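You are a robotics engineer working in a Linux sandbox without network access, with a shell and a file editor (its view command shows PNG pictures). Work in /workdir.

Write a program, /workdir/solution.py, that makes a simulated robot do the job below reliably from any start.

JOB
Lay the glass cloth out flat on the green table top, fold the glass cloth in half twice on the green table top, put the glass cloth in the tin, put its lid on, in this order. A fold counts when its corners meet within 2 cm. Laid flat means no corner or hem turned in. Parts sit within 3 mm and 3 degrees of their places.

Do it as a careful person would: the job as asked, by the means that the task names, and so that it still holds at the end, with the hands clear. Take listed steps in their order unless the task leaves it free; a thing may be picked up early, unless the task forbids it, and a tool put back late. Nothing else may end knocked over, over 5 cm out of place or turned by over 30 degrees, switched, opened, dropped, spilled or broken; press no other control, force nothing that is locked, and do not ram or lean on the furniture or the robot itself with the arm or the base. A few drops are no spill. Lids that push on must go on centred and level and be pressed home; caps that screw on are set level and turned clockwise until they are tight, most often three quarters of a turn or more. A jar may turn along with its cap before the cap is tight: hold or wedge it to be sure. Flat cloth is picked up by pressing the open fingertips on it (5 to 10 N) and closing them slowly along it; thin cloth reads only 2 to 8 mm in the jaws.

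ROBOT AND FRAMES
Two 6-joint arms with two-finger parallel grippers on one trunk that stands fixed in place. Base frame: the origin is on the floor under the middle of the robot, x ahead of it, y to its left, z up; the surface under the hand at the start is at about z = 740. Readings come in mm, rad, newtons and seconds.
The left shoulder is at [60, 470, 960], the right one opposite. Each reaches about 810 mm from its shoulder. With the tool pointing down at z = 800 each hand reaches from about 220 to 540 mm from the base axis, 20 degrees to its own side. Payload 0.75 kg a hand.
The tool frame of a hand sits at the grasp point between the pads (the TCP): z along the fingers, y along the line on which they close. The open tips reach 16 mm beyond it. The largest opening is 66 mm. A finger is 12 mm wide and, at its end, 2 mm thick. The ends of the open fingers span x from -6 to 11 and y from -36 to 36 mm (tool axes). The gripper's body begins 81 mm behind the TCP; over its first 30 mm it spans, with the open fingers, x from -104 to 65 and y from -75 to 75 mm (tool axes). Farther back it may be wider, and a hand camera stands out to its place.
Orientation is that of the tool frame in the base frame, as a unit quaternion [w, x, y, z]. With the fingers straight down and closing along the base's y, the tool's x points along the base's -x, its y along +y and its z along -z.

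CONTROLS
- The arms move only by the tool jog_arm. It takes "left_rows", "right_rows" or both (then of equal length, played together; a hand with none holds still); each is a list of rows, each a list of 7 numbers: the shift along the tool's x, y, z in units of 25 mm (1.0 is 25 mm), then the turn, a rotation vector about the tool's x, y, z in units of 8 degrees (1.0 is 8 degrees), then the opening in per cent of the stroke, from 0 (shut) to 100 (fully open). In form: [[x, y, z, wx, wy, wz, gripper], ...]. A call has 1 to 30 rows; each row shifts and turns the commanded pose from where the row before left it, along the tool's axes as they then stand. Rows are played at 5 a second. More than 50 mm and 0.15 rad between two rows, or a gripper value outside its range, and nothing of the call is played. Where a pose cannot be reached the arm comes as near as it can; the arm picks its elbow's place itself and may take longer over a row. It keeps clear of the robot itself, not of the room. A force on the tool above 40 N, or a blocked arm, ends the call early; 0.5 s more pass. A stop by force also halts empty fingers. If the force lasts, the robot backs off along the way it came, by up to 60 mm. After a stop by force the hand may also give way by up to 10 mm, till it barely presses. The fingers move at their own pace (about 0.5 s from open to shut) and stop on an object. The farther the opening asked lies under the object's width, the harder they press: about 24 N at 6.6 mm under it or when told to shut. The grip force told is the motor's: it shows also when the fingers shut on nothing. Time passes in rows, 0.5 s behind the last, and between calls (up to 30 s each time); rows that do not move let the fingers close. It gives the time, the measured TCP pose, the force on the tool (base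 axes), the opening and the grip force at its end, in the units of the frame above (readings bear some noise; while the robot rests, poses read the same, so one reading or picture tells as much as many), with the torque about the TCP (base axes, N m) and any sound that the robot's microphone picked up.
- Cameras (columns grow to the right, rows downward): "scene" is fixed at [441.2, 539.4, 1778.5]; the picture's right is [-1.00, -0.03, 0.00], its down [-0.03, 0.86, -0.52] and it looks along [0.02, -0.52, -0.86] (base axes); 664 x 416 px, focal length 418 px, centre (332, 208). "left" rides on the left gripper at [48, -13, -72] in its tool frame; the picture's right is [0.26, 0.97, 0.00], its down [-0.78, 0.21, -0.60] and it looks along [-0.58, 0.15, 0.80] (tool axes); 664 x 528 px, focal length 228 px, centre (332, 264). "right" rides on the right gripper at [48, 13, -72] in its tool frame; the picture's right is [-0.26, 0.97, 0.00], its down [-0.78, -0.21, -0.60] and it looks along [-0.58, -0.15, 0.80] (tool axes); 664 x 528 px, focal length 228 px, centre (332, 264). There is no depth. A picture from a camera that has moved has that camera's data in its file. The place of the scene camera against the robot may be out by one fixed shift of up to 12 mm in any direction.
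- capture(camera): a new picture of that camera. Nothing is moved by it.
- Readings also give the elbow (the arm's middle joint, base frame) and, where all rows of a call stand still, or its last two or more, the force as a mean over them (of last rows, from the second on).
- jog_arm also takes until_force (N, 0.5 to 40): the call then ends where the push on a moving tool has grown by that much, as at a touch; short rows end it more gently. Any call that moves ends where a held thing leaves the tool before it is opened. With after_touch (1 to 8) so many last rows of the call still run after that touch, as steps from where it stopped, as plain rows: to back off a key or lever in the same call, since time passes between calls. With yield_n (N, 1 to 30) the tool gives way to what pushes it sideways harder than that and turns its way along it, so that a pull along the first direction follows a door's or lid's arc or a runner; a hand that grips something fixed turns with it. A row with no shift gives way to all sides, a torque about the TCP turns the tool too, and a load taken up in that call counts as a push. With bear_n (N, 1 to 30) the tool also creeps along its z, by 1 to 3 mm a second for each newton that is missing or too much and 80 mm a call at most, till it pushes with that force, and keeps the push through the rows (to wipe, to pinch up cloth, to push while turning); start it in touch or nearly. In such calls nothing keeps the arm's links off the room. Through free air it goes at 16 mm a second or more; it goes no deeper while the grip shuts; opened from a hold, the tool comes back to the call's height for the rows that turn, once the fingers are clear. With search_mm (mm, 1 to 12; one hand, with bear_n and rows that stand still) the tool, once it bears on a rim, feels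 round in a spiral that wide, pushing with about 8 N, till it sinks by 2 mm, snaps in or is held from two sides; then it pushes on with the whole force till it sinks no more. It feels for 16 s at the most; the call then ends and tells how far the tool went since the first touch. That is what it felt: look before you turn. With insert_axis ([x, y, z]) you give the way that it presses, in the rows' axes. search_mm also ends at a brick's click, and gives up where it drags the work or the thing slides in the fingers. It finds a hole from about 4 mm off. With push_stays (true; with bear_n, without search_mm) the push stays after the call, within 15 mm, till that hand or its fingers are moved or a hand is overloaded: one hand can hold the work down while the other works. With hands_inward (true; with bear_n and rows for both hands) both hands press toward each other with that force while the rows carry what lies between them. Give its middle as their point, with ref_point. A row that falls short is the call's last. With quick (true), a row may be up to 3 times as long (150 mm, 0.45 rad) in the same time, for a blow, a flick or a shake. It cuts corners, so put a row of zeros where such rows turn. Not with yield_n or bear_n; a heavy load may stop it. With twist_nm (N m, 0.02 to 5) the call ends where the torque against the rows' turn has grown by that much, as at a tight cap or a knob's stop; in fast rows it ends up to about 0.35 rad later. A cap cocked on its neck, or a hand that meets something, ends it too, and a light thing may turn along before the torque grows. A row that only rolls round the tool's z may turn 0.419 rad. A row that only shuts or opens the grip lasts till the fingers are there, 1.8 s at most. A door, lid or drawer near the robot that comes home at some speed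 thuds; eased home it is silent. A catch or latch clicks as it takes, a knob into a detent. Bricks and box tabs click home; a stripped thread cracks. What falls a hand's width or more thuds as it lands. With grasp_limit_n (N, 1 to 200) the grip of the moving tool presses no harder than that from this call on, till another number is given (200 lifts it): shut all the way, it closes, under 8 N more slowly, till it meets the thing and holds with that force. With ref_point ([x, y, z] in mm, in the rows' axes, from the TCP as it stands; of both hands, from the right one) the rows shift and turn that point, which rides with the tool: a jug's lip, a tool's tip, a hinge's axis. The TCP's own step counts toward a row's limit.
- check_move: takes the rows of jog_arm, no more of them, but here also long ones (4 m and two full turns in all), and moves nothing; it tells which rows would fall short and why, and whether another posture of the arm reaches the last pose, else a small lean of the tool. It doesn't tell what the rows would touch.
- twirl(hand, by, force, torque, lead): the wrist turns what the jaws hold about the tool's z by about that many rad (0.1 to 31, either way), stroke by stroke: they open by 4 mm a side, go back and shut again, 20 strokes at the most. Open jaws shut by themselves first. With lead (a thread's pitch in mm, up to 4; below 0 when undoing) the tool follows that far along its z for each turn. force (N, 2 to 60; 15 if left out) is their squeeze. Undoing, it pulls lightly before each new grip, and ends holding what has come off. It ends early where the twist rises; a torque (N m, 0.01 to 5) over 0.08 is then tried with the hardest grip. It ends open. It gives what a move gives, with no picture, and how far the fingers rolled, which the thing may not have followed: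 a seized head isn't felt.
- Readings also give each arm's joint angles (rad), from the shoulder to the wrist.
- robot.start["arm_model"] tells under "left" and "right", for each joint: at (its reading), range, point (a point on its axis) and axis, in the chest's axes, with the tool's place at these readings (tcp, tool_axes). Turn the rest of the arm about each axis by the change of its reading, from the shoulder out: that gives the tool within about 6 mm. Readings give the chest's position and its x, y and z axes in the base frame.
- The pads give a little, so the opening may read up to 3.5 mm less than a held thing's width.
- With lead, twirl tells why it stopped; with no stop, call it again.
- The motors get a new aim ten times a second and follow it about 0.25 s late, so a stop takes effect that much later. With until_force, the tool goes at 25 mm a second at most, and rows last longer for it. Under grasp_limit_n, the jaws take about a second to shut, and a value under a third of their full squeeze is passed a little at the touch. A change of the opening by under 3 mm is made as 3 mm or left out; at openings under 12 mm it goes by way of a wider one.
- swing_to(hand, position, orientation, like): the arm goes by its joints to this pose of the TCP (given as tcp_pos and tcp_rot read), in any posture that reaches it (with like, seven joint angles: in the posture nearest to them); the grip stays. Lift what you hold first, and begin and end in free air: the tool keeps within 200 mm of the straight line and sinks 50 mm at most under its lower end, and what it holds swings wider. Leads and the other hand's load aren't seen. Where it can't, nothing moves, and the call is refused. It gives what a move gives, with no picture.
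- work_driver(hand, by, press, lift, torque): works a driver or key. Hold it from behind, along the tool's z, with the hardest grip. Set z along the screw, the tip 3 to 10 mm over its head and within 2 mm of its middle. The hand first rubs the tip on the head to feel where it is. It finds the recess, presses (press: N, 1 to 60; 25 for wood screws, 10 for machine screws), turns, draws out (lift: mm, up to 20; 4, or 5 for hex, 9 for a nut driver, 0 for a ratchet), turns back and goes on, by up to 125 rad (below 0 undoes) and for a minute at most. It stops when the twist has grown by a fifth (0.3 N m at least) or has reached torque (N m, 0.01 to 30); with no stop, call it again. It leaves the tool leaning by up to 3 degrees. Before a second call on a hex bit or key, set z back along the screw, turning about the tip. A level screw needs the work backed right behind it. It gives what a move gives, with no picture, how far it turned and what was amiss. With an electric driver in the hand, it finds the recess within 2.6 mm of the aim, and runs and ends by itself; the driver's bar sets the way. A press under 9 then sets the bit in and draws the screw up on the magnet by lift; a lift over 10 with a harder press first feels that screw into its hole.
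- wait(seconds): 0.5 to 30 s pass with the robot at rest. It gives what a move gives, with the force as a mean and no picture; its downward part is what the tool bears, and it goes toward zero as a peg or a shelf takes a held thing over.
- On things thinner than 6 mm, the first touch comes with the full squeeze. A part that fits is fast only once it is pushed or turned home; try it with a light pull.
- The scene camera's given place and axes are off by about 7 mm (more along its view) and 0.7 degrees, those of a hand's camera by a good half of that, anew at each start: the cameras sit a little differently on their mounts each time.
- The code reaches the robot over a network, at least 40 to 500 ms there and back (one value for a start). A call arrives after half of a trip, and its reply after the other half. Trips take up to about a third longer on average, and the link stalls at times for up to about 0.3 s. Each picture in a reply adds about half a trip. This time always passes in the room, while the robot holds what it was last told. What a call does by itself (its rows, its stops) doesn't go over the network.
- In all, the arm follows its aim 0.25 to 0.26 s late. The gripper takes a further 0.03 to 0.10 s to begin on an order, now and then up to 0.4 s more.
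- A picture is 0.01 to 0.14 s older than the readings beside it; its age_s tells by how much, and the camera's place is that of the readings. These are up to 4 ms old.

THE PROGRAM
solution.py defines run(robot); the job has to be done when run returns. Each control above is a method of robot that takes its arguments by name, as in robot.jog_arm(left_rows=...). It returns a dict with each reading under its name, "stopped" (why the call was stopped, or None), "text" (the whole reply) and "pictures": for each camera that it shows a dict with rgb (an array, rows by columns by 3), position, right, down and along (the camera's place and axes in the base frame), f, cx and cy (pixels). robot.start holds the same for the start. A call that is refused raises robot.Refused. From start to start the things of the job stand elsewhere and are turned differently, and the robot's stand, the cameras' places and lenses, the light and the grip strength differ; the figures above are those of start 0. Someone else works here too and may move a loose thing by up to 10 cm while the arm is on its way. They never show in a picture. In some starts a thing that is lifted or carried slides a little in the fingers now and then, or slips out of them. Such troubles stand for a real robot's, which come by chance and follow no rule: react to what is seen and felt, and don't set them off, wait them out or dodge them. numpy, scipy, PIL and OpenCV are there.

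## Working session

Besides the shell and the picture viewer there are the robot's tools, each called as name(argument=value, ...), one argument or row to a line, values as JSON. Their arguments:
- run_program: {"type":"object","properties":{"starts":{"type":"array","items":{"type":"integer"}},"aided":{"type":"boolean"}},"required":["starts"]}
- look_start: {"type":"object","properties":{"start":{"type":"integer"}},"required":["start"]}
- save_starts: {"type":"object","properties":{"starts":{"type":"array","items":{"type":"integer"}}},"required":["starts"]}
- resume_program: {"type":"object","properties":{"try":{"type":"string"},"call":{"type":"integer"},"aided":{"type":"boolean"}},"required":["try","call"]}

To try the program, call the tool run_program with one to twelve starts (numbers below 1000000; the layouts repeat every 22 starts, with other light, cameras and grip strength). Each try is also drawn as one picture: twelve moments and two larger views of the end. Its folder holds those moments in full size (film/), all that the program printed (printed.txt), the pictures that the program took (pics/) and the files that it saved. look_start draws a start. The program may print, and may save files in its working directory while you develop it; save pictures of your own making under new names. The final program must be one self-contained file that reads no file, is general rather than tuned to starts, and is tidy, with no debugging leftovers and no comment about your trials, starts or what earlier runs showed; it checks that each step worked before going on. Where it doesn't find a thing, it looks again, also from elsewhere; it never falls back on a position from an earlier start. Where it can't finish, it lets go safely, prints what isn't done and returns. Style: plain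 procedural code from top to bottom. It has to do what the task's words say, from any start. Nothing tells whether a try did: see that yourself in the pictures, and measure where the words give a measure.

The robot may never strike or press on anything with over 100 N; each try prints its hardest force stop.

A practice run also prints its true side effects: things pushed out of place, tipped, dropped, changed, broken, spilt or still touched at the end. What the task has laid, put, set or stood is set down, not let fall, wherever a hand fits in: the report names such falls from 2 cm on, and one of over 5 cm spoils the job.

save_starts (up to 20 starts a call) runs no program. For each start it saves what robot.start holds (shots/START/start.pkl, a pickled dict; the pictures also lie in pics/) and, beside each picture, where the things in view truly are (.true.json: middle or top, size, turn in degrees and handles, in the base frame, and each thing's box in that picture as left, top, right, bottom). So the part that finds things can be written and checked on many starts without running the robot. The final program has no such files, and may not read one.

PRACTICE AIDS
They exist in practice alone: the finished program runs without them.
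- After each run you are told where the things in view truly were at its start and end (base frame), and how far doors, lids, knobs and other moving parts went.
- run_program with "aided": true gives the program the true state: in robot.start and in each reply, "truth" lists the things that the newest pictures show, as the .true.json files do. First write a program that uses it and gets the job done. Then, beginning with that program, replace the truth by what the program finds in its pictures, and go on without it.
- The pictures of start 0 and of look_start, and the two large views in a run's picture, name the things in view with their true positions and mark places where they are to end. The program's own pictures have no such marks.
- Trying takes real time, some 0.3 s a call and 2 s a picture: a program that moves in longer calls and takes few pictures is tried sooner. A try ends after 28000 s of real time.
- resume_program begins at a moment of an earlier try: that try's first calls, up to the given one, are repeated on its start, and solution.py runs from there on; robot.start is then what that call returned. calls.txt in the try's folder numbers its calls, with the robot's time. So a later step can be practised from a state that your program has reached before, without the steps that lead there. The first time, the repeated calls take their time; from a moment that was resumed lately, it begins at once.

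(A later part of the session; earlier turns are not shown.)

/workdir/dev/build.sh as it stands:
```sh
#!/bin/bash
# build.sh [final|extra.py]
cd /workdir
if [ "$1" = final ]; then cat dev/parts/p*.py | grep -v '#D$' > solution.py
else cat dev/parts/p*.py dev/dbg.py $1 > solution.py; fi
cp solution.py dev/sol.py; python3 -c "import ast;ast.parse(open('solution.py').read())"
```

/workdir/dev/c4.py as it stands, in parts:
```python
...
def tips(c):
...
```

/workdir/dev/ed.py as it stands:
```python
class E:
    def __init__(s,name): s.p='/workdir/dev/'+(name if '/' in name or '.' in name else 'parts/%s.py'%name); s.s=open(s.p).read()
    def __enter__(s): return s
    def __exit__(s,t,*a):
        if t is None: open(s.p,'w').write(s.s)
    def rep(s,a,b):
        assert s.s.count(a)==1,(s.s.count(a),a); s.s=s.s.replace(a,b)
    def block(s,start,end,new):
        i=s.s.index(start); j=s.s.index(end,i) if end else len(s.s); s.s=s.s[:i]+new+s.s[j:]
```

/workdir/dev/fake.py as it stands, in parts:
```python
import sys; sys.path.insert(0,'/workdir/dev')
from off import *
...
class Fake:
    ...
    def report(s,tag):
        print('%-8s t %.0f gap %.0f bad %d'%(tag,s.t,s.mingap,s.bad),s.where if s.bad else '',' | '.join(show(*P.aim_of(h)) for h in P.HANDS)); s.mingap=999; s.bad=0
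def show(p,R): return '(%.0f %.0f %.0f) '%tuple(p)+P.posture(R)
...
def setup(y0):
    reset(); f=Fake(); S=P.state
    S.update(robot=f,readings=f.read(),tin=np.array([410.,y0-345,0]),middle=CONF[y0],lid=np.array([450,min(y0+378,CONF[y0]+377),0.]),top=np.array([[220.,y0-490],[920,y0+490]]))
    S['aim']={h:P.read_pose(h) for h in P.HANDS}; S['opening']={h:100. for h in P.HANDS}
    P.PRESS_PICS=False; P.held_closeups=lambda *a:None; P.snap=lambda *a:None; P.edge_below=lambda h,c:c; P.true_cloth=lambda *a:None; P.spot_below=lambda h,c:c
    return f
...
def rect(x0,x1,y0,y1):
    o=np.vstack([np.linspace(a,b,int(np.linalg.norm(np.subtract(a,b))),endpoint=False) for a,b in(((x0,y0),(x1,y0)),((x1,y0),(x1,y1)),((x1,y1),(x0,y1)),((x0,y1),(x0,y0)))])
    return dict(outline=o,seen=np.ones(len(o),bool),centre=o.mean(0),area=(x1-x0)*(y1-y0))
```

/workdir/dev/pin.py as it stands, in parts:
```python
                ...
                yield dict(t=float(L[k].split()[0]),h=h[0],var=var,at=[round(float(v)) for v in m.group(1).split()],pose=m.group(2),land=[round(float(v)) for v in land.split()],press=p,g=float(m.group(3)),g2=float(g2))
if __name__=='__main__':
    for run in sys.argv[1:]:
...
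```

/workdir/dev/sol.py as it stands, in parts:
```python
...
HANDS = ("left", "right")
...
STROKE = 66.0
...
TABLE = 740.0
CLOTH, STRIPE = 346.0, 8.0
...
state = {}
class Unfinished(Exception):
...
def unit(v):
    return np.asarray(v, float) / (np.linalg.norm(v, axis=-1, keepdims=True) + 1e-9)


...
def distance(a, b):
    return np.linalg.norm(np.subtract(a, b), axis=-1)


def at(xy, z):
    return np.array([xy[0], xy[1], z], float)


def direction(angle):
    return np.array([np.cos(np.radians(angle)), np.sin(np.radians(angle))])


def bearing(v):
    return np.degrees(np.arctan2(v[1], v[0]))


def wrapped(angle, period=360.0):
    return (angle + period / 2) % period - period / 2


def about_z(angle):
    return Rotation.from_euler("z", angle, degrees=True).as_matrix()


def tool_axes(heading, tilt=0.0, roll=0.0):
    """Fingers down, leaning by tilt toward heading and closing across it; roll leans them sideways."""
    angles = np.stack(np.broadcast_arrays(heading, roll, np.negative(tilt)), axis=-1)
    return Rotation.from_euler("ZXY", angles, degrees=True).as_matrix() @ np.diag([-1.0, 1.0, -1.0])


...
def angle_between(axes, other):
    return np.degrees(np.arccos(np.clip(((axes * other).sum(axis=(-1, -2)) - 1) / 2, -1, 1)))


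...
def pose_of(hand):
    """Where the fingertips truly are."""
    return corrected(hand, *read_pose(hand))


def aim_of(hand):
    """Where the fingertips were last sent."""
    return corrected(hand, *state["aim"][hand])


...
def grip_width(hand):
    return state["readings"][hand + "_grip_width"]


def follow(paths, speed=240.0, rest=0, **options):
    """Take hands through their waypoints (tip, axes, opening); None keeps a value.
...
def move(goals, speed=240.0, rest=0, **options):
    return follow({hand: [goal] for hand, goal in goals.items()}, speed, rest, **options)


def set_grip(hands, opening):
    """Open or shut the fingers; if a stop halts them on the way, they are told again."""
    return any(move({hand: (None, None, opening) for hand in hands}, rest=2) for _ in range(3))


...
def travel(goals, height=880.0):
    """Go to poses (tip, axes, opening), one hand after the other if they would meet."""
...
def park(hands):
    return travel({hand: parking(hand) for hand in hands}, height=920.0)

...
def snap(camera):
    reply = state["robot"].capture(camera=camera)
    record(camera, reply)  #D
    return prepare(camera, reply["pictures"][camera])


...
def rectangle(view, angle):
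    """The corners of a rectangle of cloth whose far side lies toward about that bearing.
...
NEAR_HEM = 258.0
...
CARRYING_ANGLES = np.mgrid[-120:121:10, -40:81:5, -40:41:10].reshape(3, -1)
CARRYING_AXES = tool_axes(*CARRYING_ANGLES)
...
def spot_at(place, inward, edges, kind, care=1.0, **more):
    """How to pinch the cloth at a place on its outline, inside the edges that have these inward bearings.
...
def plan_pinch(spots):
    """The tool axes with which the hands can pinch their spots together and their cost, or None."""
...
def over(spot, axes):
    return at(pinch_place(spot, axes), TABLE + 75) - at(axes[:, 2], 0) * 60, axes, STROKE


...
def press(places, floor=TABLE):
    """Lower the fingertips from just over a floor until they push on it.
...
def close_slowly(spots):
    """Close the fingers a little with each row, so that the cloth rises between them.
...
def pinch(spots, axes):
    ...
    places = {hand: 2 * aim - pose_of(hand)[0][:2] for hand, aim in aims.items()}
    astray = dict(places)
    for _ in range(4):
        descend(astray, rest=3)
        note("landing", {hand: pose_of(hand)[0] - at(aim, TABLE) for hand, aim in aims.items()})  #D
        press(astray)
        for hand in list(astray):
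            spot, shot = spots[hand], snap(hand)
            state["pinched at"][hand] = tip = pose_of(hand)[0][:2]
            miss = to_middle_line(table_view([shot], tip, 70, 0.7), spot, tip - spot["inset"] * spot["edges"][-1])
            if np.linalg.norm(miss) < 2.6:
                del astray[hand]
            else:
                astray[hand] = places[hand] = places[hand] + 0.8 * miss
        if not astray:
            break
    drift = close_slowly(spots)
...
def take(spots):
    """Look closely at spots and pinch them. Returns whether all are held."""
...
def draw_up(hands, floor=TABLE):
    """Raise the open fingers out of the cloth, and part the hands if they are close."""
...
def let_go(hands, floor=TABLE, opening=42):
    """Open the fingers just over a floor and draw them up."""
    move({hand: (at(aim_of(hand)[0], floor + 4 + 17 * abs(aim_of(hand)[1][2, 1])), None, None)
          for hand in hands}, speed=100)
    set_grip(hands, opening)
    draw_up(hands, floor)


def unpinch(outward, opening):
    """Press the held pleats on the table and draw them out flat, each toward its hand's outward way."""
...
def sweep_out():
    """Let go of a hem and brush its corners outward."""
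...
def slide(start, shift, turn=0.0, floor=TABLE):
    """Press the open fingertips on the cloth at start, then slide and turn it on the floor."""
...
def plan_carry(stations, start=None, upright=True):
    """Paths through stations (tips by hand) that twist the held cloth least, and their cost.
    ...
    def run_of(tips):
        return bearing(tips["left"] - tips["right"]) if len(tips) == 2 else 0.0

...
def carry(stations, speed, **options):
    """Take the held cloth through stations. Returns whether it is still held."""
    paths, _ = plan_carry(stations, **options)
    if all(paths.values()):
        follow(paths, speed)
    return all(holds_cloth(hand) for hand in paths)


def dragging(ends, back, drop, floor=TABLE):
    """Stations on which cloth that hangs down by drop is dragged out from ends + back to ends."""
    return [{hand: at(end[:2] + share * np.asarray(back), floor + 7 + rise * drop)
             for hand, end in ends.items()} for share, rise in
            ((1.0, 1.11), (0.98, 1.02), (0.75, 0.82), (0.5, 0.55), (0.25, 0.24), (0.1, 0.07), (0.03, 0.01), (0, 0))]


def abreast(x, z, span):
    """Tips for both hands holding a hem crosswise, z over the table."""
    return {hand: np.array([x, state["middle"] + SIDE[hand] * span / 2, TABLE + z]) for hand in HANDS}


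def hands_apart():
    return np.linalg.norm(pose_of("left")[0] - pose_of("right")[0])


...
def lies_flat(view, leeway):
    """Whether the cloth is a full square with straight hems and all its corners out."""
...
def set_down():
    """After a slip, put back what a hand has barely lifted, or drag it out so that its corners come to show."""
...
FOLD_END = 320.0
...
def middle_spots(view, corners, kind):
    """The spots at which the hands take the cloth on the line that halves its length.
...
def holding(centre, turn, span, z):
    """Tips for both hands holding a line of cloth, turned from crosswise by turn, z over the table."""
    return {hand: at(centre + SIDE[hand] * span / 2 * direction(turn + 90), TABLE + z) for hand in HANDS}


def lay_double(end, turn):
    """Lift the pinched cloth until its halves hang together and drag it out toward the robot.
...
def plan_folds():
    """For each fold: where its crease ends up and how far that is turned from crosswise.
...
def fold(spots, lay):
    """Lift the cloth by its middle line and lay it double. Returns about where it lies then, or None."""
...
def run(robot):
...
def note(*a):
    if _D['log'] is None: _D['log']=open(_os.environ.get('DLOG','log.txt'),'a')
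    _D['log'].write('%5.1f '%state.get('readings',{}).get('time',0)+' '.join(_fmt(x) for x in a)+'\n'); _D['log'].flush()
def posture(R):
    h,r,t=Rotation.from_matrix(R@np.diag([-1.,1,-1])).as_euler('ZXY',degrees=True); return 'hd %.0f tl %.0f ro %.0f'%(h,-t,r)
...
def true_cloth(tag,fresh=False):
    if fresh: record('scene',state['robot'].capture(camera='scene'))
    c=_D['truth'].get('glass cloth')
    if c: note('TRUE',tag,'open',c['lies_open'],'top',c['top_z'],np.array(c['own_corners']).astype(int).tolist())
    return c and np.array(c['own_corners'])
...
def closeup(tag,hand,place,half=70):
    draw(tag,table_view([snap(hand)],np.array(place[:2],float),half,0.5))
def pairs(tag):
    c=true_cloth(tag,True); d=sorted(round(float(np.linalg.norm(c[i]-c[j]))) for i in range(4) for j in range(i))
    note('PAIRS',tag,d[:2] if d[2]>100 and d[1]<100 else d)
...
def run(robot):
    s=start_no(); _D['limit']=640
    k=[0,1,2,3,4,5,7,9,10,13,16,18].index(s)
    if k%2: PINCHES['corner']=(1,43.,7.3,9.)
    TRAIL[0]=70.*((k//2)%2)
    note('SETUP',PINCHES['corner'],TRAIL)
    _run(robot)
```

View /workdir/view/gap.png

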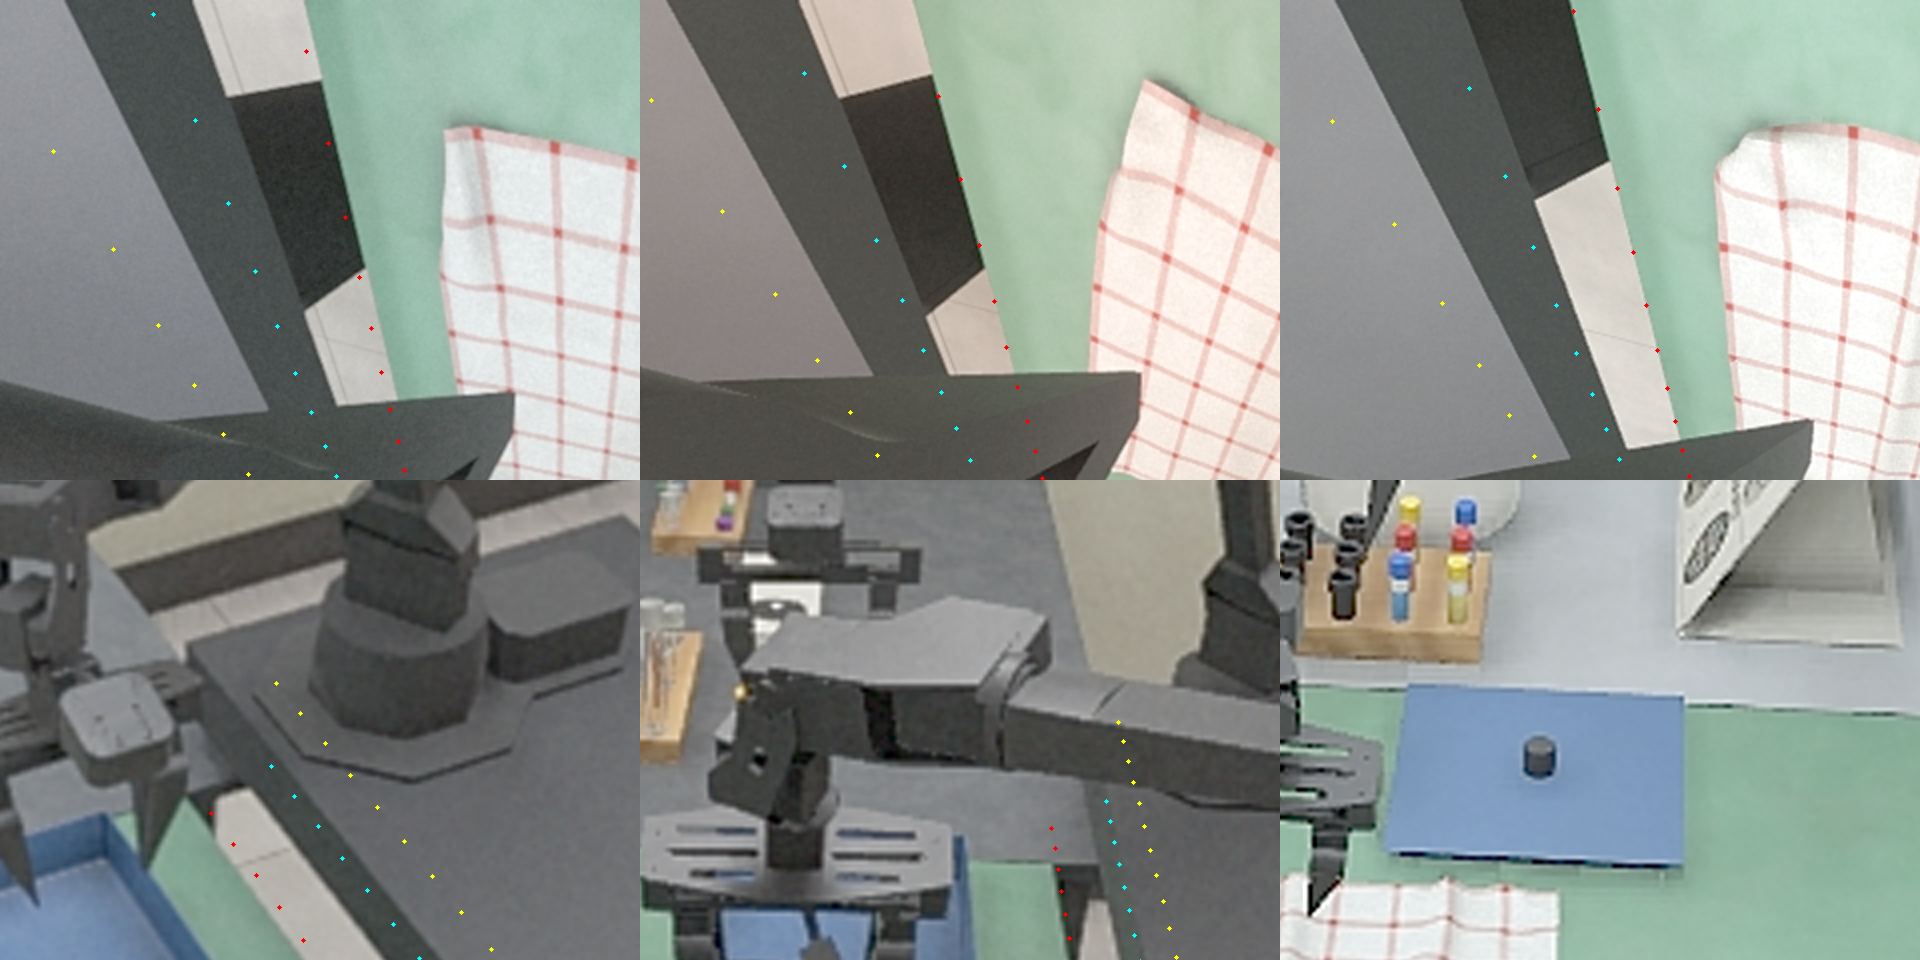

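```bash
cd /workdir && for s in 0 2 3 4 5 7 9 10 13 18; do echo "== $s"; grep -E "flat\? \(|^ *[0-9.]+ lay [0-9]|ROUND 0" runs/039_start$s/log.txt | awk '/ lay /{l=$3;next} /ROUND/{a=$6;next} {print l,a,$0}' | head -7 | cut -c1-150; done
```

```text
== 0
700 1.03 121.2 flat? ([352.0 350.9 354.1 352.7] [19.5 6.8 6.6 3.8] [1.53 2.86 2.08 1.09])
246.0 1.06 163.2 flat? ([358.1 354.2 358.8 353.8] [7.0 7.1 4.8 2.22] [2.14 2.69 1.62 0.70])
246.0 1.03 581.5 flat? ([353.4 346.9 355.5 355.1] [7.8 10.3 10.2 -0.01] [2.96 3.2 1.71 1.54])
== 2
700 0.96 237.5 flat? ([349.6 335.1 353.8 320.3] [3.6 11.0 5.0 7.6] [12.6 6.2 2.45 4.9])
246.0 1.03 287.8 flat? ([352.9 347.5 354.5 353.0] [6.0 15.3 2.94 6.4] [3.4 2.81 2.19 2.79])
700 1.04 338.6 flat? ([352.9 359.1 356.4 350.9] [1.52 14.7 5.9 5.9] [2.89 5.2 1.32 1.39])
246.0 1.03 385.7 flat? ([353.4 349.1 354.3 353.6] [3.1 15.7 2.68 4.5] [1.82 5.3 1.94 1.63])
246.0 1.03 456.7 flat? ([352.2 349.8 353.2 351.0] [1.98 14.2 4.3 6.6] [2.39 5.7 1.16 2.45])
== 3
700 0.96 126.8 flat? ([353.8 341.7 312.1 353.8] [0.62 11.6 19.9 4.2] [4.0 13.5 5.3 2.40])
700 1.03 172.4 flat? ([348.8 349.2 347.8 361.6] [2.91 2.20 14.5 7.5] [3.5 1.61 3.4 1.02])
700 1.05 217.2 flat? ([348.6 359.3 348.3 359.8] [2.91 2.55 1.95 6.2] [2.85 1.89 2.84 1.06])
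== 4
700 1.01 152.3 flat? ([361.0 358.9 351.3 319.4] [7.1 3.8 4.9 1.29] [3.6 1.77 3.3 2.99])
246.0 1.06 211.6 flat? ([357.3 352.7 360.1 356.9] [7.5 -0.56 4.0 5.3] [4.6 1.58 2.74 1.45])
== 5
700 1.01 197.6 flat? ([355.8 351.1 360.3 342.2] [11.2 28.3 12.9 19.5] [2.66 3.1 2.74 2.35])
246.0 0.99 241.4 flat? ([356.5 337.5 360.6 331.6] [11.9 24.7 5.2 13.7] [3.7 3.2 7.3 3.9])
700 1.02 285.3 flat? ([355.5 347.5 359.4 345.5] [10.8 18.6 6.4 13.7] [2.88 2.33 3.9 2.24])
246.0 1.02 328.0 flat? ([358.7 350.4 359.6 339.6] [14.1 21.5 6.6 8.1] [3.1 2.11 6.9 1.98])
700 1.02 371.8 flat? ([358.8 336.9 353.7 351.6] [10.9 13.3 4.0 14.8] [2.47 4.8 2.69 2.84])
== 7
700 1.03 128.8 flat? ([344.0 349.4 354.2 357.3] [-2.09 0.07 3.6 10.1] [1.49 2.12 2.89 2.45])
== 9
680 0.92 240.9 flat? ([332.7 319.9 319.6 369.5] [29.5 40.2 5.1 11.6] [25.7 2.03 5.6 16.2])
246.0 0.99 287.7 flat? ([344.8 355.9 359.1 335.1] [29.1 39.5 12.9 2.52] [6.0 12.3 2.13 8.1])
246.0 1.00 340.0 flat? ([349.0 356.8 356.8 338.7] [30.3 33.3 10.9 1.12] [7.3 5.9 1.34 3.9])
246.0 1.01 392.5 flat? ([347.1 357.8 358.3 344.7] [30.2 32.5 11.3 2.69] [5.8 11.7 1.34 4.9])
246.0 1.00 441.1 flat? ([344.9 360.0 360.2 339.5] [27.7 32.5 11.6 2.44] [7.5 14.2 1.47 2.98])
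246.0 1.02 494.9 flat? ([345.8 354.4 360.1 348.2] [26.5 28.4 11.3 4.6] [7.0 8.7 1.42 5.7])
246.0 0.99 546.1 flat? ([341.7 356.5 357.9 339.6] [28.1 29.0 12.2 3.8] [6.9 18.3 1.42 3.3])
== 10
700 1.01 125.8 flat? ([350.5 340.2 355.1 354.3] [12.9 3.0 4.5 5.1] [3.9 5.0 2.61 2.63])
246.0 1.02 171.9 flat? ([350.8 349.5 361.4 346.2] [21.4 7.9 3.4 12.5] [10.7 1.75 3.4 1.03])
700 0.99 247.7 flat? ([351.4 343.0 360.9 325.4] [6.8 2.14 5.6 11.5] [3.9 3.3 2.29 1.23])
246.0 1.03 291.4 flat? ([353.9 344.6 360.3 357.6] [26.6 19.9 5.4 19.7] [7.9 1.81 3.9 2.79])
246.0 1.03 333.6 flat? ([355.4 339.6 358.3 362.8] [8.1 15.4 7.4 19.2] [3.5 1.71 3.3 3.00])
700 1.03 380.1 flat? ([354.3 338.4 356.8 363.1] [3.1 6.1 8.1 17.9] [4.7 3.1 2.57 2.68])
700 1.05 421.1 flat? ([354.2 342.6 357.9 365.5] [3.0 0.91 7.2 19.1] [4.1 1.63 3.9 1.92])
== 13
700 0.97 124.4 flat? ([352.5 332.9 355.5 320.1] [1.26 2.68 5.9 4.8] [2.28 1.53 2.41 2.44])
246.0 1.04 168.5 flat? ([354.1 358.3 358.8 350.8] [22.2 6.1 6.5 1.14] [7.6 0.80 1.36 1.11])
700 1.04 209.9 flat? ([355.8 350.9 356.6 352.8] [10.3 -0.73 7.8 8.6] [1.57 1.93 1.82 3.9])
246.0 0.98 466.8 flat? ([324.9 350.6 366.3 344.2] [1.56 42.5 24.4 -2.01] [2.77 25.6 2.26 1.65])
700 0.96 512.9 flat? ([303.9 338.5 358.0 362.9] [5.9 3.9 14.3 17.8] [2.76 14.9 5.5 3.1])
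700 0.97 558.5 flat? ([315.5 330.8 374.2 361.7] [12.1 -5.5 19.5 15.0] [2.31 8.0 1.91 3.2])
246.0 1.01 605.6 flat? ([356.6 353.2 357.7 333.0] [4.8 29.8 7.0 8.5] [1.54 5.0 1.96 2.29])
== 18
246.0 0.93 198.9 flat? ([352.8 276.3 366.2 365.0] [15.7 5.1 28.8 17.7] [4.1 1.09 13.6 2.19])
680 1.03 246.6 flat? ([357.8 351.8 354.8 342.2] [0.72 2.16 6.2 2.89] [2.03 4.2 1.76 4.4])
```

```bash
cd /workdir && cp -r dev/parts dev/parts_v9
cat > /tmp/e.py <<'E'
from ed import E
with E('p5') as e:
    e.rep('''"strip": (2, 44.0, 0.0, 17.0), "pad": (4, 44.0, 0.0, 29.0)}''','''"strip": (2, STROKE, 0.0, 17.0), "pad": (4, 44.0, 0.0, 29.0), "ear": (1, 14.0, 0.0, 0.0)}''')
    e.rep('SWEEP = 10.0\n','')
    e.rep('''def pinch(spots, axes):
    """Press the open fingertips on the cloth and close them.
''','''def press_on(spots, axes):
    """Press the open fingertips on the cloth at spots. Returns the places that the hands aim at for it.
''')
    e.block('''    drift = close_slowly(spots)
''','''def take(spots):''','''    return places


def pinch(spots, places):
    """Close the fingers that press on spots, and lift the pleats a little."""
    drift = close_slowly(spots)
    note("closed", {hand: (pose_of(hand)[0] - at(place, TABLE), grip_width(hand)) for hand, place in places.items()})  #D
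    move({hand: (at(place + drift[hand][:2], TABLE + 14), None, None) for hand, place in places.items()}, speed=60, rest=3)
    note("lifted", [grip_width(hand) for hand in places])  #D


def pinch_deeper(spots):
    """Take more cloth into the held pleats, so that the layer inside them gets between the fingers."""
    spots = {hand: dict(spot, opening=36.0) for hand, spot in spots.items()}
    places = {hand: aim_of(hand)[0][:2] for hand in spots}
    true_cloth("deeper", True); [snap(hand) for hand in HANDS]  #D
    set_grip(spots, 36)
    press(places)
    pinch(spots, places)


''')
    e.rep('''    pinch(spots, axes)
    for _ in range(2):''','''    pinch(spots, press_on(spots, axes))
    for _ in range(2):''')
    e.rep('''        pinch({hand: spots[hand] for hand in empty}, axes)
''','''        again = {hand: spots[hand] for hand in empty}
        pinch(again, press_on(again, axes))
''')
    e.block('def unpinch(','def sweep_out(','')
    e.rep('''def plan_carry(stations, start=None, upright=True):''','''def plan_carry(stations, start=None, upright=True, lean=0.0):''')
    e.rep('''    The hands stand upright if they can, or else keep their tilt. Stations out of reach
    are left out; the cost is then endless.''','''    The hands stand upright if they can, or else keep their tilt; their fingers lean away from the
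    robot by lean. Stations out of reach are left out; the cost is then endless.''')
    e.rep('''np.degrees(np.arcsin(axes[2, 0])) for hand''','''bearing(-axes[2, ::-2]) for hand''')
    e.rep('''        ways = {}
        for hand, (last_tip''','''        ways, leaning = {}, cv2.Rodrigues(-np.radians(lean) * at(direction(run_of(tips)), 0))[0]
        for hand, (last_tip''')
    e.rep('''candidates = about_z(wanted) @ CARRYING_AXES''','''candidates = leaning @ about_z(wanted) @ CARRYING_AXES''')
    e.rep('''            costs = (0.4 * angle_between(candidates, tool_axes(wanted, tilts[hand])) + weights @ np.abs(CARRYING_ANGLES)
                     + 0.25''','''            costs = (0.4 * angle_between(candidates, leaning @ tool_axes(wanted, tilts[hand]))
                     + weights @ np.abs(CARRYING_ANGLES) + 0.25''')
    e.block('def lay_out(','def set_down(','''def over_the_edge(end, span):
    """Stations on which the hanging cloth dips between table and stand and is drawn out to end.

    The table's edge wipes open what is turned under.
    """
    edge = state["top"][0, 0]
    return [abreast(x, z, span) for x, z in ((edge - 36, 365), (edge - 36, 250), (edge + 110, 205),
                                             (edge + 220, 100), (end - 45, 24), (end - 12, 10), (end, 7))]


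def lay_out(span, inward, short):
    """Drag the hanging cloth onto the table, toward the robot or away from it, and let go.

    Laid short, its far hem ends up nearer the robot. Returns about where its centre lies.
    """
    if inward:
        ways = [dragging(abreast(NEAR_HEM + 10, 0, span), [x - NEAR_HEM - 10, 0], CLOTH - 10)
                for x in range(520 if short else 700, 400, -20)]
    else:
        ways = [over_the_edge(x, span) for x in range(610, 520, -15)]
    stations = next((way for way in ways if plan_carry([way[0], way[-1]])[1] < 260), ways[-1])
    start, end = stations[0]["left"][0], stations[-1]["left"][0]
    note("lay", start, end)  #D
    if not carry(stations[:1], 200):
        return set_down()
    true_cloth("hang", True)  #D
    if not inward: carry(stations[1:2], 150); true_cloth("dip", True); stations = stations[1:]  #D
    if carry(stations[1:], 200):
        sweep_out()
    else:
        let_go(HANDS)
    return np.array([end + np.clip(start - end, -CLOTH, CLOTH) / 2, state["middle"]])


''')
    e.rep('''def bluntness(corner):''','''def ears_of(view):
    """For a cloth that lies open but for its corners: the spots at which the hands can smooth the worst of these."""
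    corners = view["area"] > 0.96 * CLOTH ** 2 and rectangle(view, 0)
    if not corners or any(corner["side"] < CLOTH - 14 or corner["bend"] > 12
                          or corner["missing"] > (32 if state["hung"] < 0 else 20) for corner in corners):
        return {}
    worst = [max(pair, key=lambda corner: corner["missing"]) for pair in (corners[::3], corners[1:3])]
    return {hand: dict(spot_at(corner["place"], corner["inward"], [corner["inward"]], "ear", care=0.6),
                       heading=corner["inward"] + 90, inset=1.5 * corner["missing"] + 12)
            for hand, corner in zip(HANDS, worst) if corner["missing"] > 10}


def smooth(ears):
    """Hold the cloth down with one fingertip and stroke a corner outward with the other."""
    axes, _ = plan_pinch(ears)
    note("smooth", {hand: (ear["place"], ear["inset"], posture(axes[hand])) for hand, ear in ears.items()})  #D
    if travel({hand: over(ears[hand], axes[hand]) for hand in ears}, height=865.0):
        [closeup("ear" + hand[0], hand, ear["place"]) for hand, ear in ears.items()]  #D
        press_on(ears, axes)
        paths = {}
        for hand, ear in ears.items():
            closing, stroke = at(unit(axes[hand][:2, 1]), 0), min(ear["inset"], STROKE - ear["opening"])
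            outward = -np.sign(closing[:2] @ ear["edges"][0]) * closing
            paths[hand] = [(aim_of(hand)[0] + share * (stroke / 2 + 5) * outward, None, ear["opening"] + share * stroke)
                           for share in np.linspace(0, 1, 8)[1:]]
        follow(paths, rest=2)
        draw_up(ears)


def bluntness(corner):''')
    e.rep('''    opened, may_pull = view["area"] > 0.6 * CLOTH ** 2, state["pulls"] < 2
    if hems and''','''    opened, may_pull, ears = view["area"] > 0.6 * CLOTH ** 2, state["pulls"] < 2, ears_of(view)
    if ears and may_pull and plan_pinch(ears):
        smooth(ears)
        state["pulls"] += 1
    elif hems and''')
    e.rep('''@ [run[1], -run[0]] > 0
''','''@ [run[1], -run[0]] > 0
        inward = inward and not (state["hung"] > 0 and view["area"] > 0.93 * CLOTH ** 2 and state["lays"] > 1)
        state["lays"] += 1
''')
with E('p6') as e:
    e.rep('TRAIL = [0.0]\n','LEAN = [25.0, 25.0]\nLAYS = [2, 2]\n')
    e.block('def lay_double(','def plan_folds(','''def lay_double(end, turn, drop):
    """Lift the pinched cloth until its halves hang together, by drop, and drag it out toward the robot.

    It goes on a curve that ends with the crease at end, turned by turn. The hems come down at a shallow angle,
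    so that they trail. Returns whether the cloth is still held.
    """
    left, right = (aim_of(hand)[0][:2] for hand in HANDS)
    middle, lie, span = (left + right) / 2, bearing(left - right) - 90, hands_apart()
    true_cloth("taken", True); note("grips", [grip_width(hand) for hand in HANDS], span); [snap(hand) for hand in HANDS]  #D
    length, high = 300 + span / 6 * np.radians(abs(turn)), drop + 42
    start = end + length * direction(turn / 2)

    def on_curve(stages):
        return [holding(end + share * length * direction(turn * (1 - share / 2)), turn * (1 - share), span, z)
                for share, z in stages]

    held = carry([holding(middle, lie, span, z) for z in (40, 120, high)], 120, upright=False)
    stations = [holding(middle + share * (start - middle), (1 - share) * lie, span, high) for share in (0.33, 0.67, 1)]
    k = int(span < 250)
    for _ in range(LAYS[k]):
        held = held and carry(stations, 140, upright=False, lean=LEAN[k])
        pairs("HANG"); note("grips", [grip_width(hand) for hand in HANDS]); [snap(hand) for hand in HANDS]  #D
        held = held and carry(on_curve([(0.98, drop + 12), (0.7, drop - 9), (0.42, drop - 32), (0.18, 50),
                                        (0.07, 20), (0.02, 11), (0, 9)]), 140, upright=False, lean=LEAN[k])
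        pairs("LAID")  #D
        stations = on_curve([(0.2, 90), (0.45, high), (1, high)])
    return held


''')
    e.rep('''    if not lay_double(*lay):
''','''    drop = CLOTH / 2 + 13 - spots["left"]["opening"] / 2
    for _ in range(2):
        if spots["left"]["layers"] == 2 and min(grip_width(hand) for hand in HANDS) < 3.7:
            pinch_deeper(spots)
            drop -= 13
    if not lay_double(*lay, drop):
''')
    e.rep('''abs(corner["side"] - side) < 22''','''-32 < corner["side"] - side < 22''')
with E('p9') as e:
    e.rep('"pulls": 0, "done": 0,','"pulls": 0, "lays": 0, "done": 0,')
    e.rep('''            if distance(view["centre"], centre) > 30 or abs(lie - spine["inward"]) > 12:
                slide(view["centre"], centre - view["centre"], lie - spine["inward"])''','''            turn = wrapped(lie - spine["inward"])
            if distance(view["centre"], centre) > 30 or abs(turn) > 12:
                slide(view["centre"], centre - view["centre"], turn)''')
    e.rep('lies_flat(view, max(spreads - 3, 0))','lies_flat(view, max(spreads - 4, 0))')
    e.rep('ROUNDS = 18','ROUNDS = 24')
E
PYTHONPATH=dev python3 /tmp/e.py && cat > dev/t9.py <<'E'
import sys,os,time; sys.path.insert(0,'/workdir/dev')
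import fake, sol as S, numpy as np
from fake import *
op,ol,oc=S.pinch,S.let_go,S.carry
V=os.environ.get('V')
def pin(spots,axes):
    f.held=4.5; op(spots,axes); f.report('pinch')
def lg(h,*a):
    f.report('end'); ol(h,*a)
def ca(st,sp,**k):
    p,c=S.plan_carry(st,**k); r=oc(st,sp,**k)
    if V:
        for w in zip(*p.values()): print('      ',' | '.join(show(*x[:2]) for x in w))
    if c/len(st)>110 or f.bad or f.mingap<15: f.report('c %.0f'%(c/len(st)))
    return r
S.pinch,S.let_go,S.carry=pin,lg,ca; S.measure_tin=lambda *a:None; S.pairs=S.draw=S.dump_state=S.true_thing=S.closeup=lambda *a:None
S.note=lambda *a:print(*a) if a[0] in('lay','smooth') else None
S.to_middle_line=lambda *a:np.zeros(2); S.table_view=lambda *a:None; S.redness=lambda *a:np.zeros(3)
def R(c,a,l,w):
    v=rect(-l/2,l/2,-w/2,w/2); v['outline']=v['outline']@S.about_z(a)[:2,:2].T+c; v['centre']=np.array(c); return v
def prep(y0):
    global f
    f=setup(y0); S.state.update(failed=[],hung=0,pulls=0,done=0,lays=0); S.state['pinched at']={}; print('==',y0)
    S.find=lambda s,k,n=None,l=0:(n,); S.state['top'][0,0]=210
    S.state['lid']=np.array([590.,y0+370,0]); return f
if __name__=='__main__':
  for y0 in [int(a) for a in sys.argv[1:]] or (-135,-85,-35,65,165):
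    prep(y0); a,b=S.plan_folds()
    c=S.fold(S.middle_spots(None,S.rectangle(R([427,S.state['middle']],0,350,350),0),"sheet"),a); S.park(S.HANDS)
    st=S.rectangle(R(c,a[1],165,350),a[1]-np.sign(a[1])*90)
    c=S.fold(S.middle_spots(None,st,"strip"),b); print(c); S.park(S.HANDS)
E
dev/build.sh && cd /tmp && python3 /workdir/dev/t9.py && V=1 python3 /workdir/dev/t9.py -35
```

```text
== -135
pinch    t 14 gap 47 bad 0  (427 75 754) hd -90 tl -0 ro 0 | (427 -251 754) hd 90 tl -0 ro 0
end      t 33 gap 48 bad 0  (381 111 749) hd -124 tl 20 ro 24 | (259 -191 749) hd 54 tl -24 ro -24
pinch    t 54 gap 31 bad 0  (334 -48 754) hd -22 tl 36 ro 0 | (457 -93 754) hd -22 tl -4 ro -0
c 26     t 66 gap 36 bad 3 ('left', array([354.3,  15.4, 771.8]), np.False_) (320 16 749) hd -80 tl 24 ro 25 | (320 -116 749) hd -49 tl -24 ro 19
c 17     t 74 gap 39 bad 2 ('left', array([392. ,  15.5, 807.7]), np.False_) (320 16 749) hd -77 tl 26 ro 24 | (320 -116 749) hd -40 tl -21 ro 17
end      t 74 gap 999 bad 0  (320 16 749) hd -77 tl 26 ro 24 | (320 -116 749) hd -40 tl -21 ro 17
[401.5 -50. ]
== -85
pinch    t 14 gap 48 bad 0  (427 121 754) hd -90 tl -0 ro 0 | (427 -205 754) hd 90 tl -0 ro 0
end      t 33 gap 48 bad 0  (381 111 749) hd -124 tl 20 ro 24 | (259 -191 749) hd 54 tl -24 ro -24
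pinch    t 54 gap 31 bad 0  (334 -48 754) hd -22 tl 36 ro 0 | (457 -93 754) hd -22 tl -4 ro -0
c 26     t 65 gap 36 bad 3 ('left', array([354.3,  15.4, 771.8]), np.False_) (320 16 749) hd -80 tl 24 ro 25 | (320 -116 749) hd -49 tl -24 ro 19
c 17     t 74 gap 39 bad 2 ('left', array([392. ,  15.5, 807.7]), np.False_) (320 16 749) hd -77 tl 26 ro 24 | (320 -116 749) hd -40 tl -21 ro 17
end      t 74 gap 999 bad 0  (320 16 749) hd -77 tl 26 ro 24 | (320 -116 749) hd -40 tl -21 ro 17
[401.5 -50. ]
== -35
pinch    t 13 gap 48 bad 0  (427 163 754) hd -90 tl -0 ro 0 | (427 -163 754) hd 90 tl -0 ro 0
end      t 32 gap 48 bad 0  (259 191 749) hd -54 tl -24 ro 24 | (381 -111 749) hd 124 tl 20 ro -24
pinch    t 54 gap 40 bad 0  (457 93 754) hd 22 tl -4 ro 0 | (334 48 754) hd 22 tl 36 ro 0
end      t 73 gap 39 bad 0  (320 16 749) hd 61 tl -8 ro -22 | (320 -116 749) hd 133 tl 8 ro -19
[401.5 -50. ]
== 65
pinch    t 14 gap 48 bad 0  (427 196 754) hd -90 tl -0 ro 0 | (427 -130 754) hd 90 tl -0 ro 0
end      t 33 gap 43 bad 0  (259 191 749) hd -42 tl -14 ro 23 | (381 -111 749) hd 112 tl 5 ro -25
pinch    t 54 gap 40 bad 0  (457 93 754) hd 22 tl -4 ro 0 | (334 48 754) hd 22 tl 36 ro 0
c 27     t 65 gap 33 bad 2 ('right', array([ 331. , -102.9,  753.8]), np.False_) (320 28 749) hd 60 tl -28 ro -22 | (320 -103 749) hd 114 tl 5 ro -23
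end      t 73 gap 38 bad 0  (320 28 749) hd 51 tl -25 ro -20 | (320 -103 749) hd 121 tl 3 ro -22
[401.5 -37.3]
== 165
pinch    t 14 gap 58 bad 0  (427 301 754) hd -90 tl -0 ro 0 | (427 -25 754) hd 90 tl 4 ro 0
c 23     t 24 gap 40 bad 2 ('right', array([411.7, -32.1, 774.8]), np.False_) (259 259 749) hd -57 tl -30 ro 25 | (381 -43 749) hd 77 tl 9 ro -21
end      t 33 gap 40 bad 0  (259 259 749) hd -55 tl -24 ro 24 | (381 -43 749) hd 72 tl 11 ro -20
pinch    t 54 gap 39 bad 0  (457 161 754) hd 22 tl -4 ro 0 | (334 116 754) hd 22 tl 36 ro 0
c 24     t 65 gap 38 bad 3 ('right', array([347.6,  -2.8, 765.9]), np.False_) (320 128 749) hd 49 tl -24 ro -19 | (320 -3 749) hd 92 tl 19 ro -25
c 18     t 74 gap 37 bad 3 ('right', array([331. ,  -2.8, 754. ]), np.False_) (320 128 749) hd 40 tl -21 ro -17 | (320 -3 749) hd 93 tl 19 ro -25
end      t 74 gap 999 bad 0  (320 128 749) hd 40 tl -21 ro -17 | (320 -3 749) hd 93 tl 19 ro -25
[401.5  62.7]
== -35
pinch    t 13 gap 48 bad 0  (427 163 754) hd -90 tl -0 ro 0 | (427 -163 754) hd 90 tl -0 ro 0
       (427 163 780) hd -90 tl -0 ro 0 | (427 -163 780) hd 90 tl -0 ro 0
       (427 163 860) hd -90 tl -0 ro 0 | (427 -163 860) hd 90 tl -0 ro 0
       (427 163 946) hd -90 tl -0 ro 0 | (427 -163 946) hd 90 tl -0 ro 0
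       (496 196 946) hd -90 tl 0 ro 25 | (496 -130 946) hd 90 tl 0 ro -25
       (566 231 946) hd -90 tl 0 ro 25 | (566 -95 946) hd 90 tl 5 ro -25
       (635 264 946) hd -90 tl 0 ro 25 | (635 -62 946) hd 90 tl 25 ro -35
       (627 264 916) hd -90 tl 0 ro 25 | (630 -62 916) hd 90 tl 25 ro -35
       (519 257 896) hd -83 tl 0 ro 25 | (556 -66 896) hd 97 tl 25 ro -25
       (413 239 872) hd -77 tl -0 ro 25 | (485 -79 872) hd 103 tl 25 ro -25
       (324 215 790) hd -72 tl -0 ro 25 | (425 -95 790) hd 108 tl 25 ro -25
       (284 201 760) hd -70 tl -15 ro 25 | (398 -105 760) hd 110 tl 25 ro -25
       (266 194 751) hd -57 tl -20 ro 25 | (386 -109 751) hd 123 tl 20 ro -25
       (259 191 749) hd -57 tl -30 ro 25 | (381 -111 749) hd 123 tl 20 ro -25
       (331 217 830) hd -60 tl -25 ro 25 | (430 -94 830) hd 120 tl 15 ro -25
       (424 242 946) hd -66 tl -25 ro 25 | (492 -77 946) hd 114 tl 15 ro -25
       (635 264 946) hd -77 tl -14 ro 34 | (635 -62 946) hd 91 tl 24 ro -35
       (627 264 916) hd -75 tl -9 ro 24 | (630 -62 916) hd 92 tl 24 ro -35
       (519 257 896) hd -69 tl -9 ro 24 | (556 -66 896) hd 98 tl 24 ro -25
       (413 239 872) hd -63 tl -9 ro 24 | (485 -79 872) hd 104 tl 24 ro -25
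       (324 215 790) hd -57 tl -9 ro 24 | (425 -95 790) hd 109 tl 24 ro -25
       (284 201 760) hd -55 tl -9 ro 24 | (398 -105 760) hd 112 tl 24 ro -25
       (266 194 751) hd -54 tl -19 ro 24 | (386 -109 751) hd 124 tl 20 ro -24
       (259 191 749) hd -54 tl -24 ro 24 | (381 -111 749) hd 124 tl 20 ro -24
end      t 32 gap 48 bad 0  (259 191 749) hd -54 tl -24 ro 24 | (381 -111 749) hd 124 tl 20 ro -24
pinch    t 54 gap 40 bad 0  (457 93 754) hd 22 tl -4 ro 0 | (334 48 754) hd 22 tl 36 ro 0
       (457 93 780) hd 22 tl -5 ro 0 | (334 48 780) hd 22 tl 35 ro 0
       (457 93 860) hd 22 tl -5 ro 0 | (334 48 860) hd 22 tl 35 ro 0
       (457 93 935) hd 22 tl -0 ro 0 | (334 48 935) hd 22 tl 40 ro 0
       (517 76 935) hd 45 tl -1 ro -25 | (422 -14 935) hd 45 tl 39 ro -25
       (572 50 935) hd 69 tl -16 ro -25 | (520 -71 935) hd 69 tl 39 ro -25
       (620 16 935) hd 92 tl -31 ro -35 | (620 -116 935) hd 92 tl 39 ro -25
       (614 16 905) hd 93 tl -31 ro -35 | (614 -116 905) hd 92 tl 39 ro -25
       (530 16 884) hd 92 tl -31 ro -25 | (530 -116 884) hd 92 tl 39 ro -25
       (446 16 861) hd 92 tl -31 ro -25 | (446 -116 861) hd 92 tl 39 ro -25
       (374 16 790) hd 92 tl -31 ro -15 | (374 -116 790) hd 92 tl 29 ro -15
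       (341 16 760) hd 70 tl -17 ro -24 | (341 -116 760) hd 125 tl 21 ro -21
       (326 16 751) hd 70 tl -12 ro -24 | (326 -116 751) hd 125 tl 21 ro -21
       (320 16 749) hd 60 tl -13 ro -22 | (320 -116 749) hd 125 tl 21 ro -21
       (380 16 830) hd 57 tl -2 ro -21 | (380 -116 830) hd 127 tl 15 ro -20
       (455 16 935) hd 57 tl -2 ro -21 | (455 -116 935) hd 127 tl 15 ro -20
       (620 16 935) hd 64 tl -13 ro -43 | (620 -116 935) hd 130 tl 9 ro -30
       (614 16 905) hd 56 tl -5 ro -42 | (614 -116 905) hd 136 tl -3 ro -28
       (530 16 884) hd 61 tl -8 ro -22 | (530 -116 884) hd 136 tl -3 ro -28
       (446 16 861) hd 61 tl -8 ro -22 | (446 -116 861) hd 136 tl -3 ro -28
       (374 16 790) hd 61 tl -8 ro -22 | (374 -116 790) hd 136 tl -3 ro -28
       (341 16 760) hd 61 tl -8 ro -22 | (341 -116 760) hd 133 tl 8 ro -19
       (326 16 751) hd 61 tl -8 ro -22 | (326 -116 751) hd 133 tl 8 ro -19
       (320 16 749) hd 61 tl -8 ro -22 | (320 -116 749) hd 133 tl 8 ro -19
end      t 73 gap 39 bad 0  (320 16 749) hd 61 tl -8 ro -22 | (320 -116 749) hd 133 tl 8 ro -19
[401.5 -50. ]
```

```bash
cd /workdir && cat > /tmp/e.py <<'E'
from ed import E
with E('p5') as e:
    e.rep('''        ways, leaning = {}, cv2.Rodrigues(-np.radians(lean) * at(direction(run_of(tips)), 0))[0]
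''','''        height = min(tip[2] for tip in tips.values()) - TABLE
        leaning = cv2.Rodrigues(-np.radians(lean) * min(height / 120, 1) * at(direction(run_of(tips)), 0))[0]
        ways, weights = {}, [0.35 if upright else 2.5, 0, 0.25 if height > 45 else 2.0]
''')
    e.rep('''            weights = [0.35, 0, 0.25 if tips[hand][2] > TABLE + 45 else 2.0]
''','')
    e.rep('''their fingers lean away from the
    robot by lean. Stations''','''high up, their fingers lean away
    from the robot by lean. Stations''')
with E('p6') as e:
    e.rep('''(np.array([FOLD_END, max(edge + 130, -50.0)]), 0.0)''','''(np.array([FOLD_END - 15, max(edge + 130, 45 * np.sign(turn))]), 0.0)''')
E
PYTHONPATH=dev python3 /tmp/e.py && dev/build.sh && cd /tmp && python3 /workdir/dev/t9.py && V=1 python3 /workdir/dev/t9.py -35 | sed -n '26,60p'
```

```text
== -135
pinch    t 14 gap 47 bad 0  (427 75 754) hd -90 tl -0 ro 0 | (427 -251 754) hd 90 tl -0 ro 0
end      t 32 gap 48 bad 0  (381 111 749) hd -112 tl 25 ro 2 | (259 -191 749) hd 68 tl -10 ro -2
pinch    t 54 gap 31 bad 0  (334 -48 754) hd -22 tl 36 ro 0 | (457 -93 754) hd -22 tl -4 ro -0
end      t 72 gap 39 bad 0  (305 21 749) hd -92 tl 35 ro 2 | (305 -111 749) hd -92 tl -10 ro 2
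[386.5 -45. ]
== -85
pinch    t 14 gap 48 bad 0  (427 121 754) hd -90 tl -0 ro 0 | (427 -205 754) hd 90 tl -0 ro 0
end      t 32 gap 48 bad 0  (381 111 749) hd -112 tl 25 ro 2 | (259 -191 749) hd 68 tl -10 ro -2
pinch    t 53 gap 31 bad 0  (334 -48 754) hd -22 tl 36 ro 0 | (457 -93 754) hd -22 tl -4 ro -0
end      t 72 gap 39 bad 0  (305 21 749) hd -92 tl 35 ro 2 | (305 -111 749) hd -92 tl -10 ro 2
[386.5 -45. ]
== -35
pinch    t 13 gap 48 bad 0  (427 163 754) hd -90 tl -0 ro 0 | (427 -163 754) hd 90 tl -0 ro 0
end      t 32 gap 48 bad 0  (259 191 749) hd -68 tl -10 ro 2 | (381 -111 749) hd 112 tl 25 ro -2
pinch    t 53 gap 40 bad 0  (457 93 754) hd 22 tl -4 ro 0 | (334 48 754) hd 22 tl 36 ro 0
end      t 71 gap 39 bad 0  (305 111 749) hd 92 tl -10 ro -2 | (305 -21 749) hd 92 tl 35 ro -2
[386.5  45. ]
== 65
pinch    t 14 gap 48 bad 0  (427 196 754) hd -90 tl -0 ro 0 | (427 -130 754) hd 90 tl -0 ro 0
end      t 33 gap 48 bad 0  (259 191 749) hd -68 tl -10 ro 2 | (381 -111 749) hd 112 tl 15 ro -2
pinch    t 54 gap 40 bad 0  (457 93 754) hd 22 tl -4 ro 0 | (334 48 754) hd 22 tl 36 ro 0
end      t 72 gap 39 bad 0  (305 111 749) hd 92 tl -10 ro -2 | (305 -21 749) hd 92 tl 35 ro -2
[386.5  45. ]
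== 165
pinch    t 14 gap 58 bad 0  (427 301 754) hd -90 tl -0 ro 0 | (427 -25 754) hd 90 tl 4 ro 0
end      t 33 gap 42 bad 0  (259 259 749) hd -68 tl -10 ro 2 | (381 -43 749) hd 112 tl 5 ro -2
pinch    t 54 gap 40 bad 0  (457 161 754) hd 22 tl -4 ro 0 | (334 116 754) hd 22 tl 36 ro 0
end      t 72 gap 35 bad 0  (305 128 749) hd 92 tl -25 ro -2 | (305 -3 749) hd 93 tl 25 ro -2
[386.5  62.7]
end      t 32 gap 48 bad 0  (259 191 749) hd -68 tl -10 ro 2 | (381 -111 749) hd 112 tl 25 ro -2
pinch    t 53 gap 40 bad 0  (457 93 754) hd 22 tl -4 ro 0 | (334 48 754) hd 22 tl 36 ro 0
       (457 93 780) hd 22 tl -5 ro -0 | (334 48 780) hd 22 tl 35 ro 0
       (457 93 860) hd 22 tl -5 ro -0 | (334 48 860) hd 22 tl 35 ro 0
       (457 93 935) hd 22 tl -0 ro 0 | (334 48 935) hd 22 tl 40 ro 0
       (512 107 935) hd 45 tl -1 ro -25 | (417 17 935) hd 45 tl 39 ro -25
       (562 114 935) hd 69 tl -1 ro -25 | (510 -7 935) hd 69 tl 39 ro -25
       (605 111 935) hd 92 tl -11 ro -25 | (605 -21 935) hd 92 tl 44 ro -25
       (599 111 905) hd 92 tl -11 ro -25 | (599 -21 905) hd 92 tl 44 ro -25
       (515 111 884) hd 92 tl -11 ro -25 | (515 -21 884) hd 92 tl 44 ro -25
       (431 111 861) hd 92 tl -16 ro -25 | (431 -21 861) hd 92 tl 39 ro -25
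       (359 111 790) hd 92 tl -10 ro -10 | (359 -21 790) hd 92 tl 40 ro -10
       (326 111 760) hd 92 tl -10 ro -4 | (326 -21 760) hd 92 tl 35 ro -4
       (311 111 751) hd 92 tl -10 ro -2 | (311 -21 751) hd 92 tl 35 ro -2
       (305 111 749) hd 92 tl -10 ro -2 | (305 -21 749) hd 92 tl 35 ro -2
       (365 111 830) hd 92 tl -11 ro -9 | (365 -21 830) hd 92 tl 34 ro -19
       (440 111 935) hd 92 tl -11 ro -25 | (440 -21 935) hd 92 tl 34 ro -25
       (605 111 935) hd 92 tl -11 ro -25 | (605 -21 935) hd 92 tl 44 ro -25
       (599 111 905) hd 92 tl -11 ro -25 | (599 -21 905) hd 92 tl 44 ro -25
       (515 111 884) hd 92 tl -11 ro -25 | (515 -21 884) hd 92 tl 44 ro -25
       (431 111 861) hd 92 tl -16 ro -25 | (431 -21 861) hd 92 tl 39 ro -25
       (359 111 790) hd 92 tl -10 ro -10 | (359 -21 790) hd 92 tl 40 ro -10
       (326 111 760) hd 92 tl -10 ro -4 | (326 -21 760) hd 92 tl 35 ro -4
       (311 111 751) hd 92 tl -10 ro -2 | (311 -21 751) hd 92 tl 35 ro -2
       (305 111 749) hd 92 tl -10 ro -2 | (305 -21 749) hd 92 tl 35 ro -2
end      t 71 gap 39 bad 0  (305 111 749) hd 92 tl -10 ro -2 | (305 -21 749) hd 92 tl 35 ro -2
[386.5  45. ]
```

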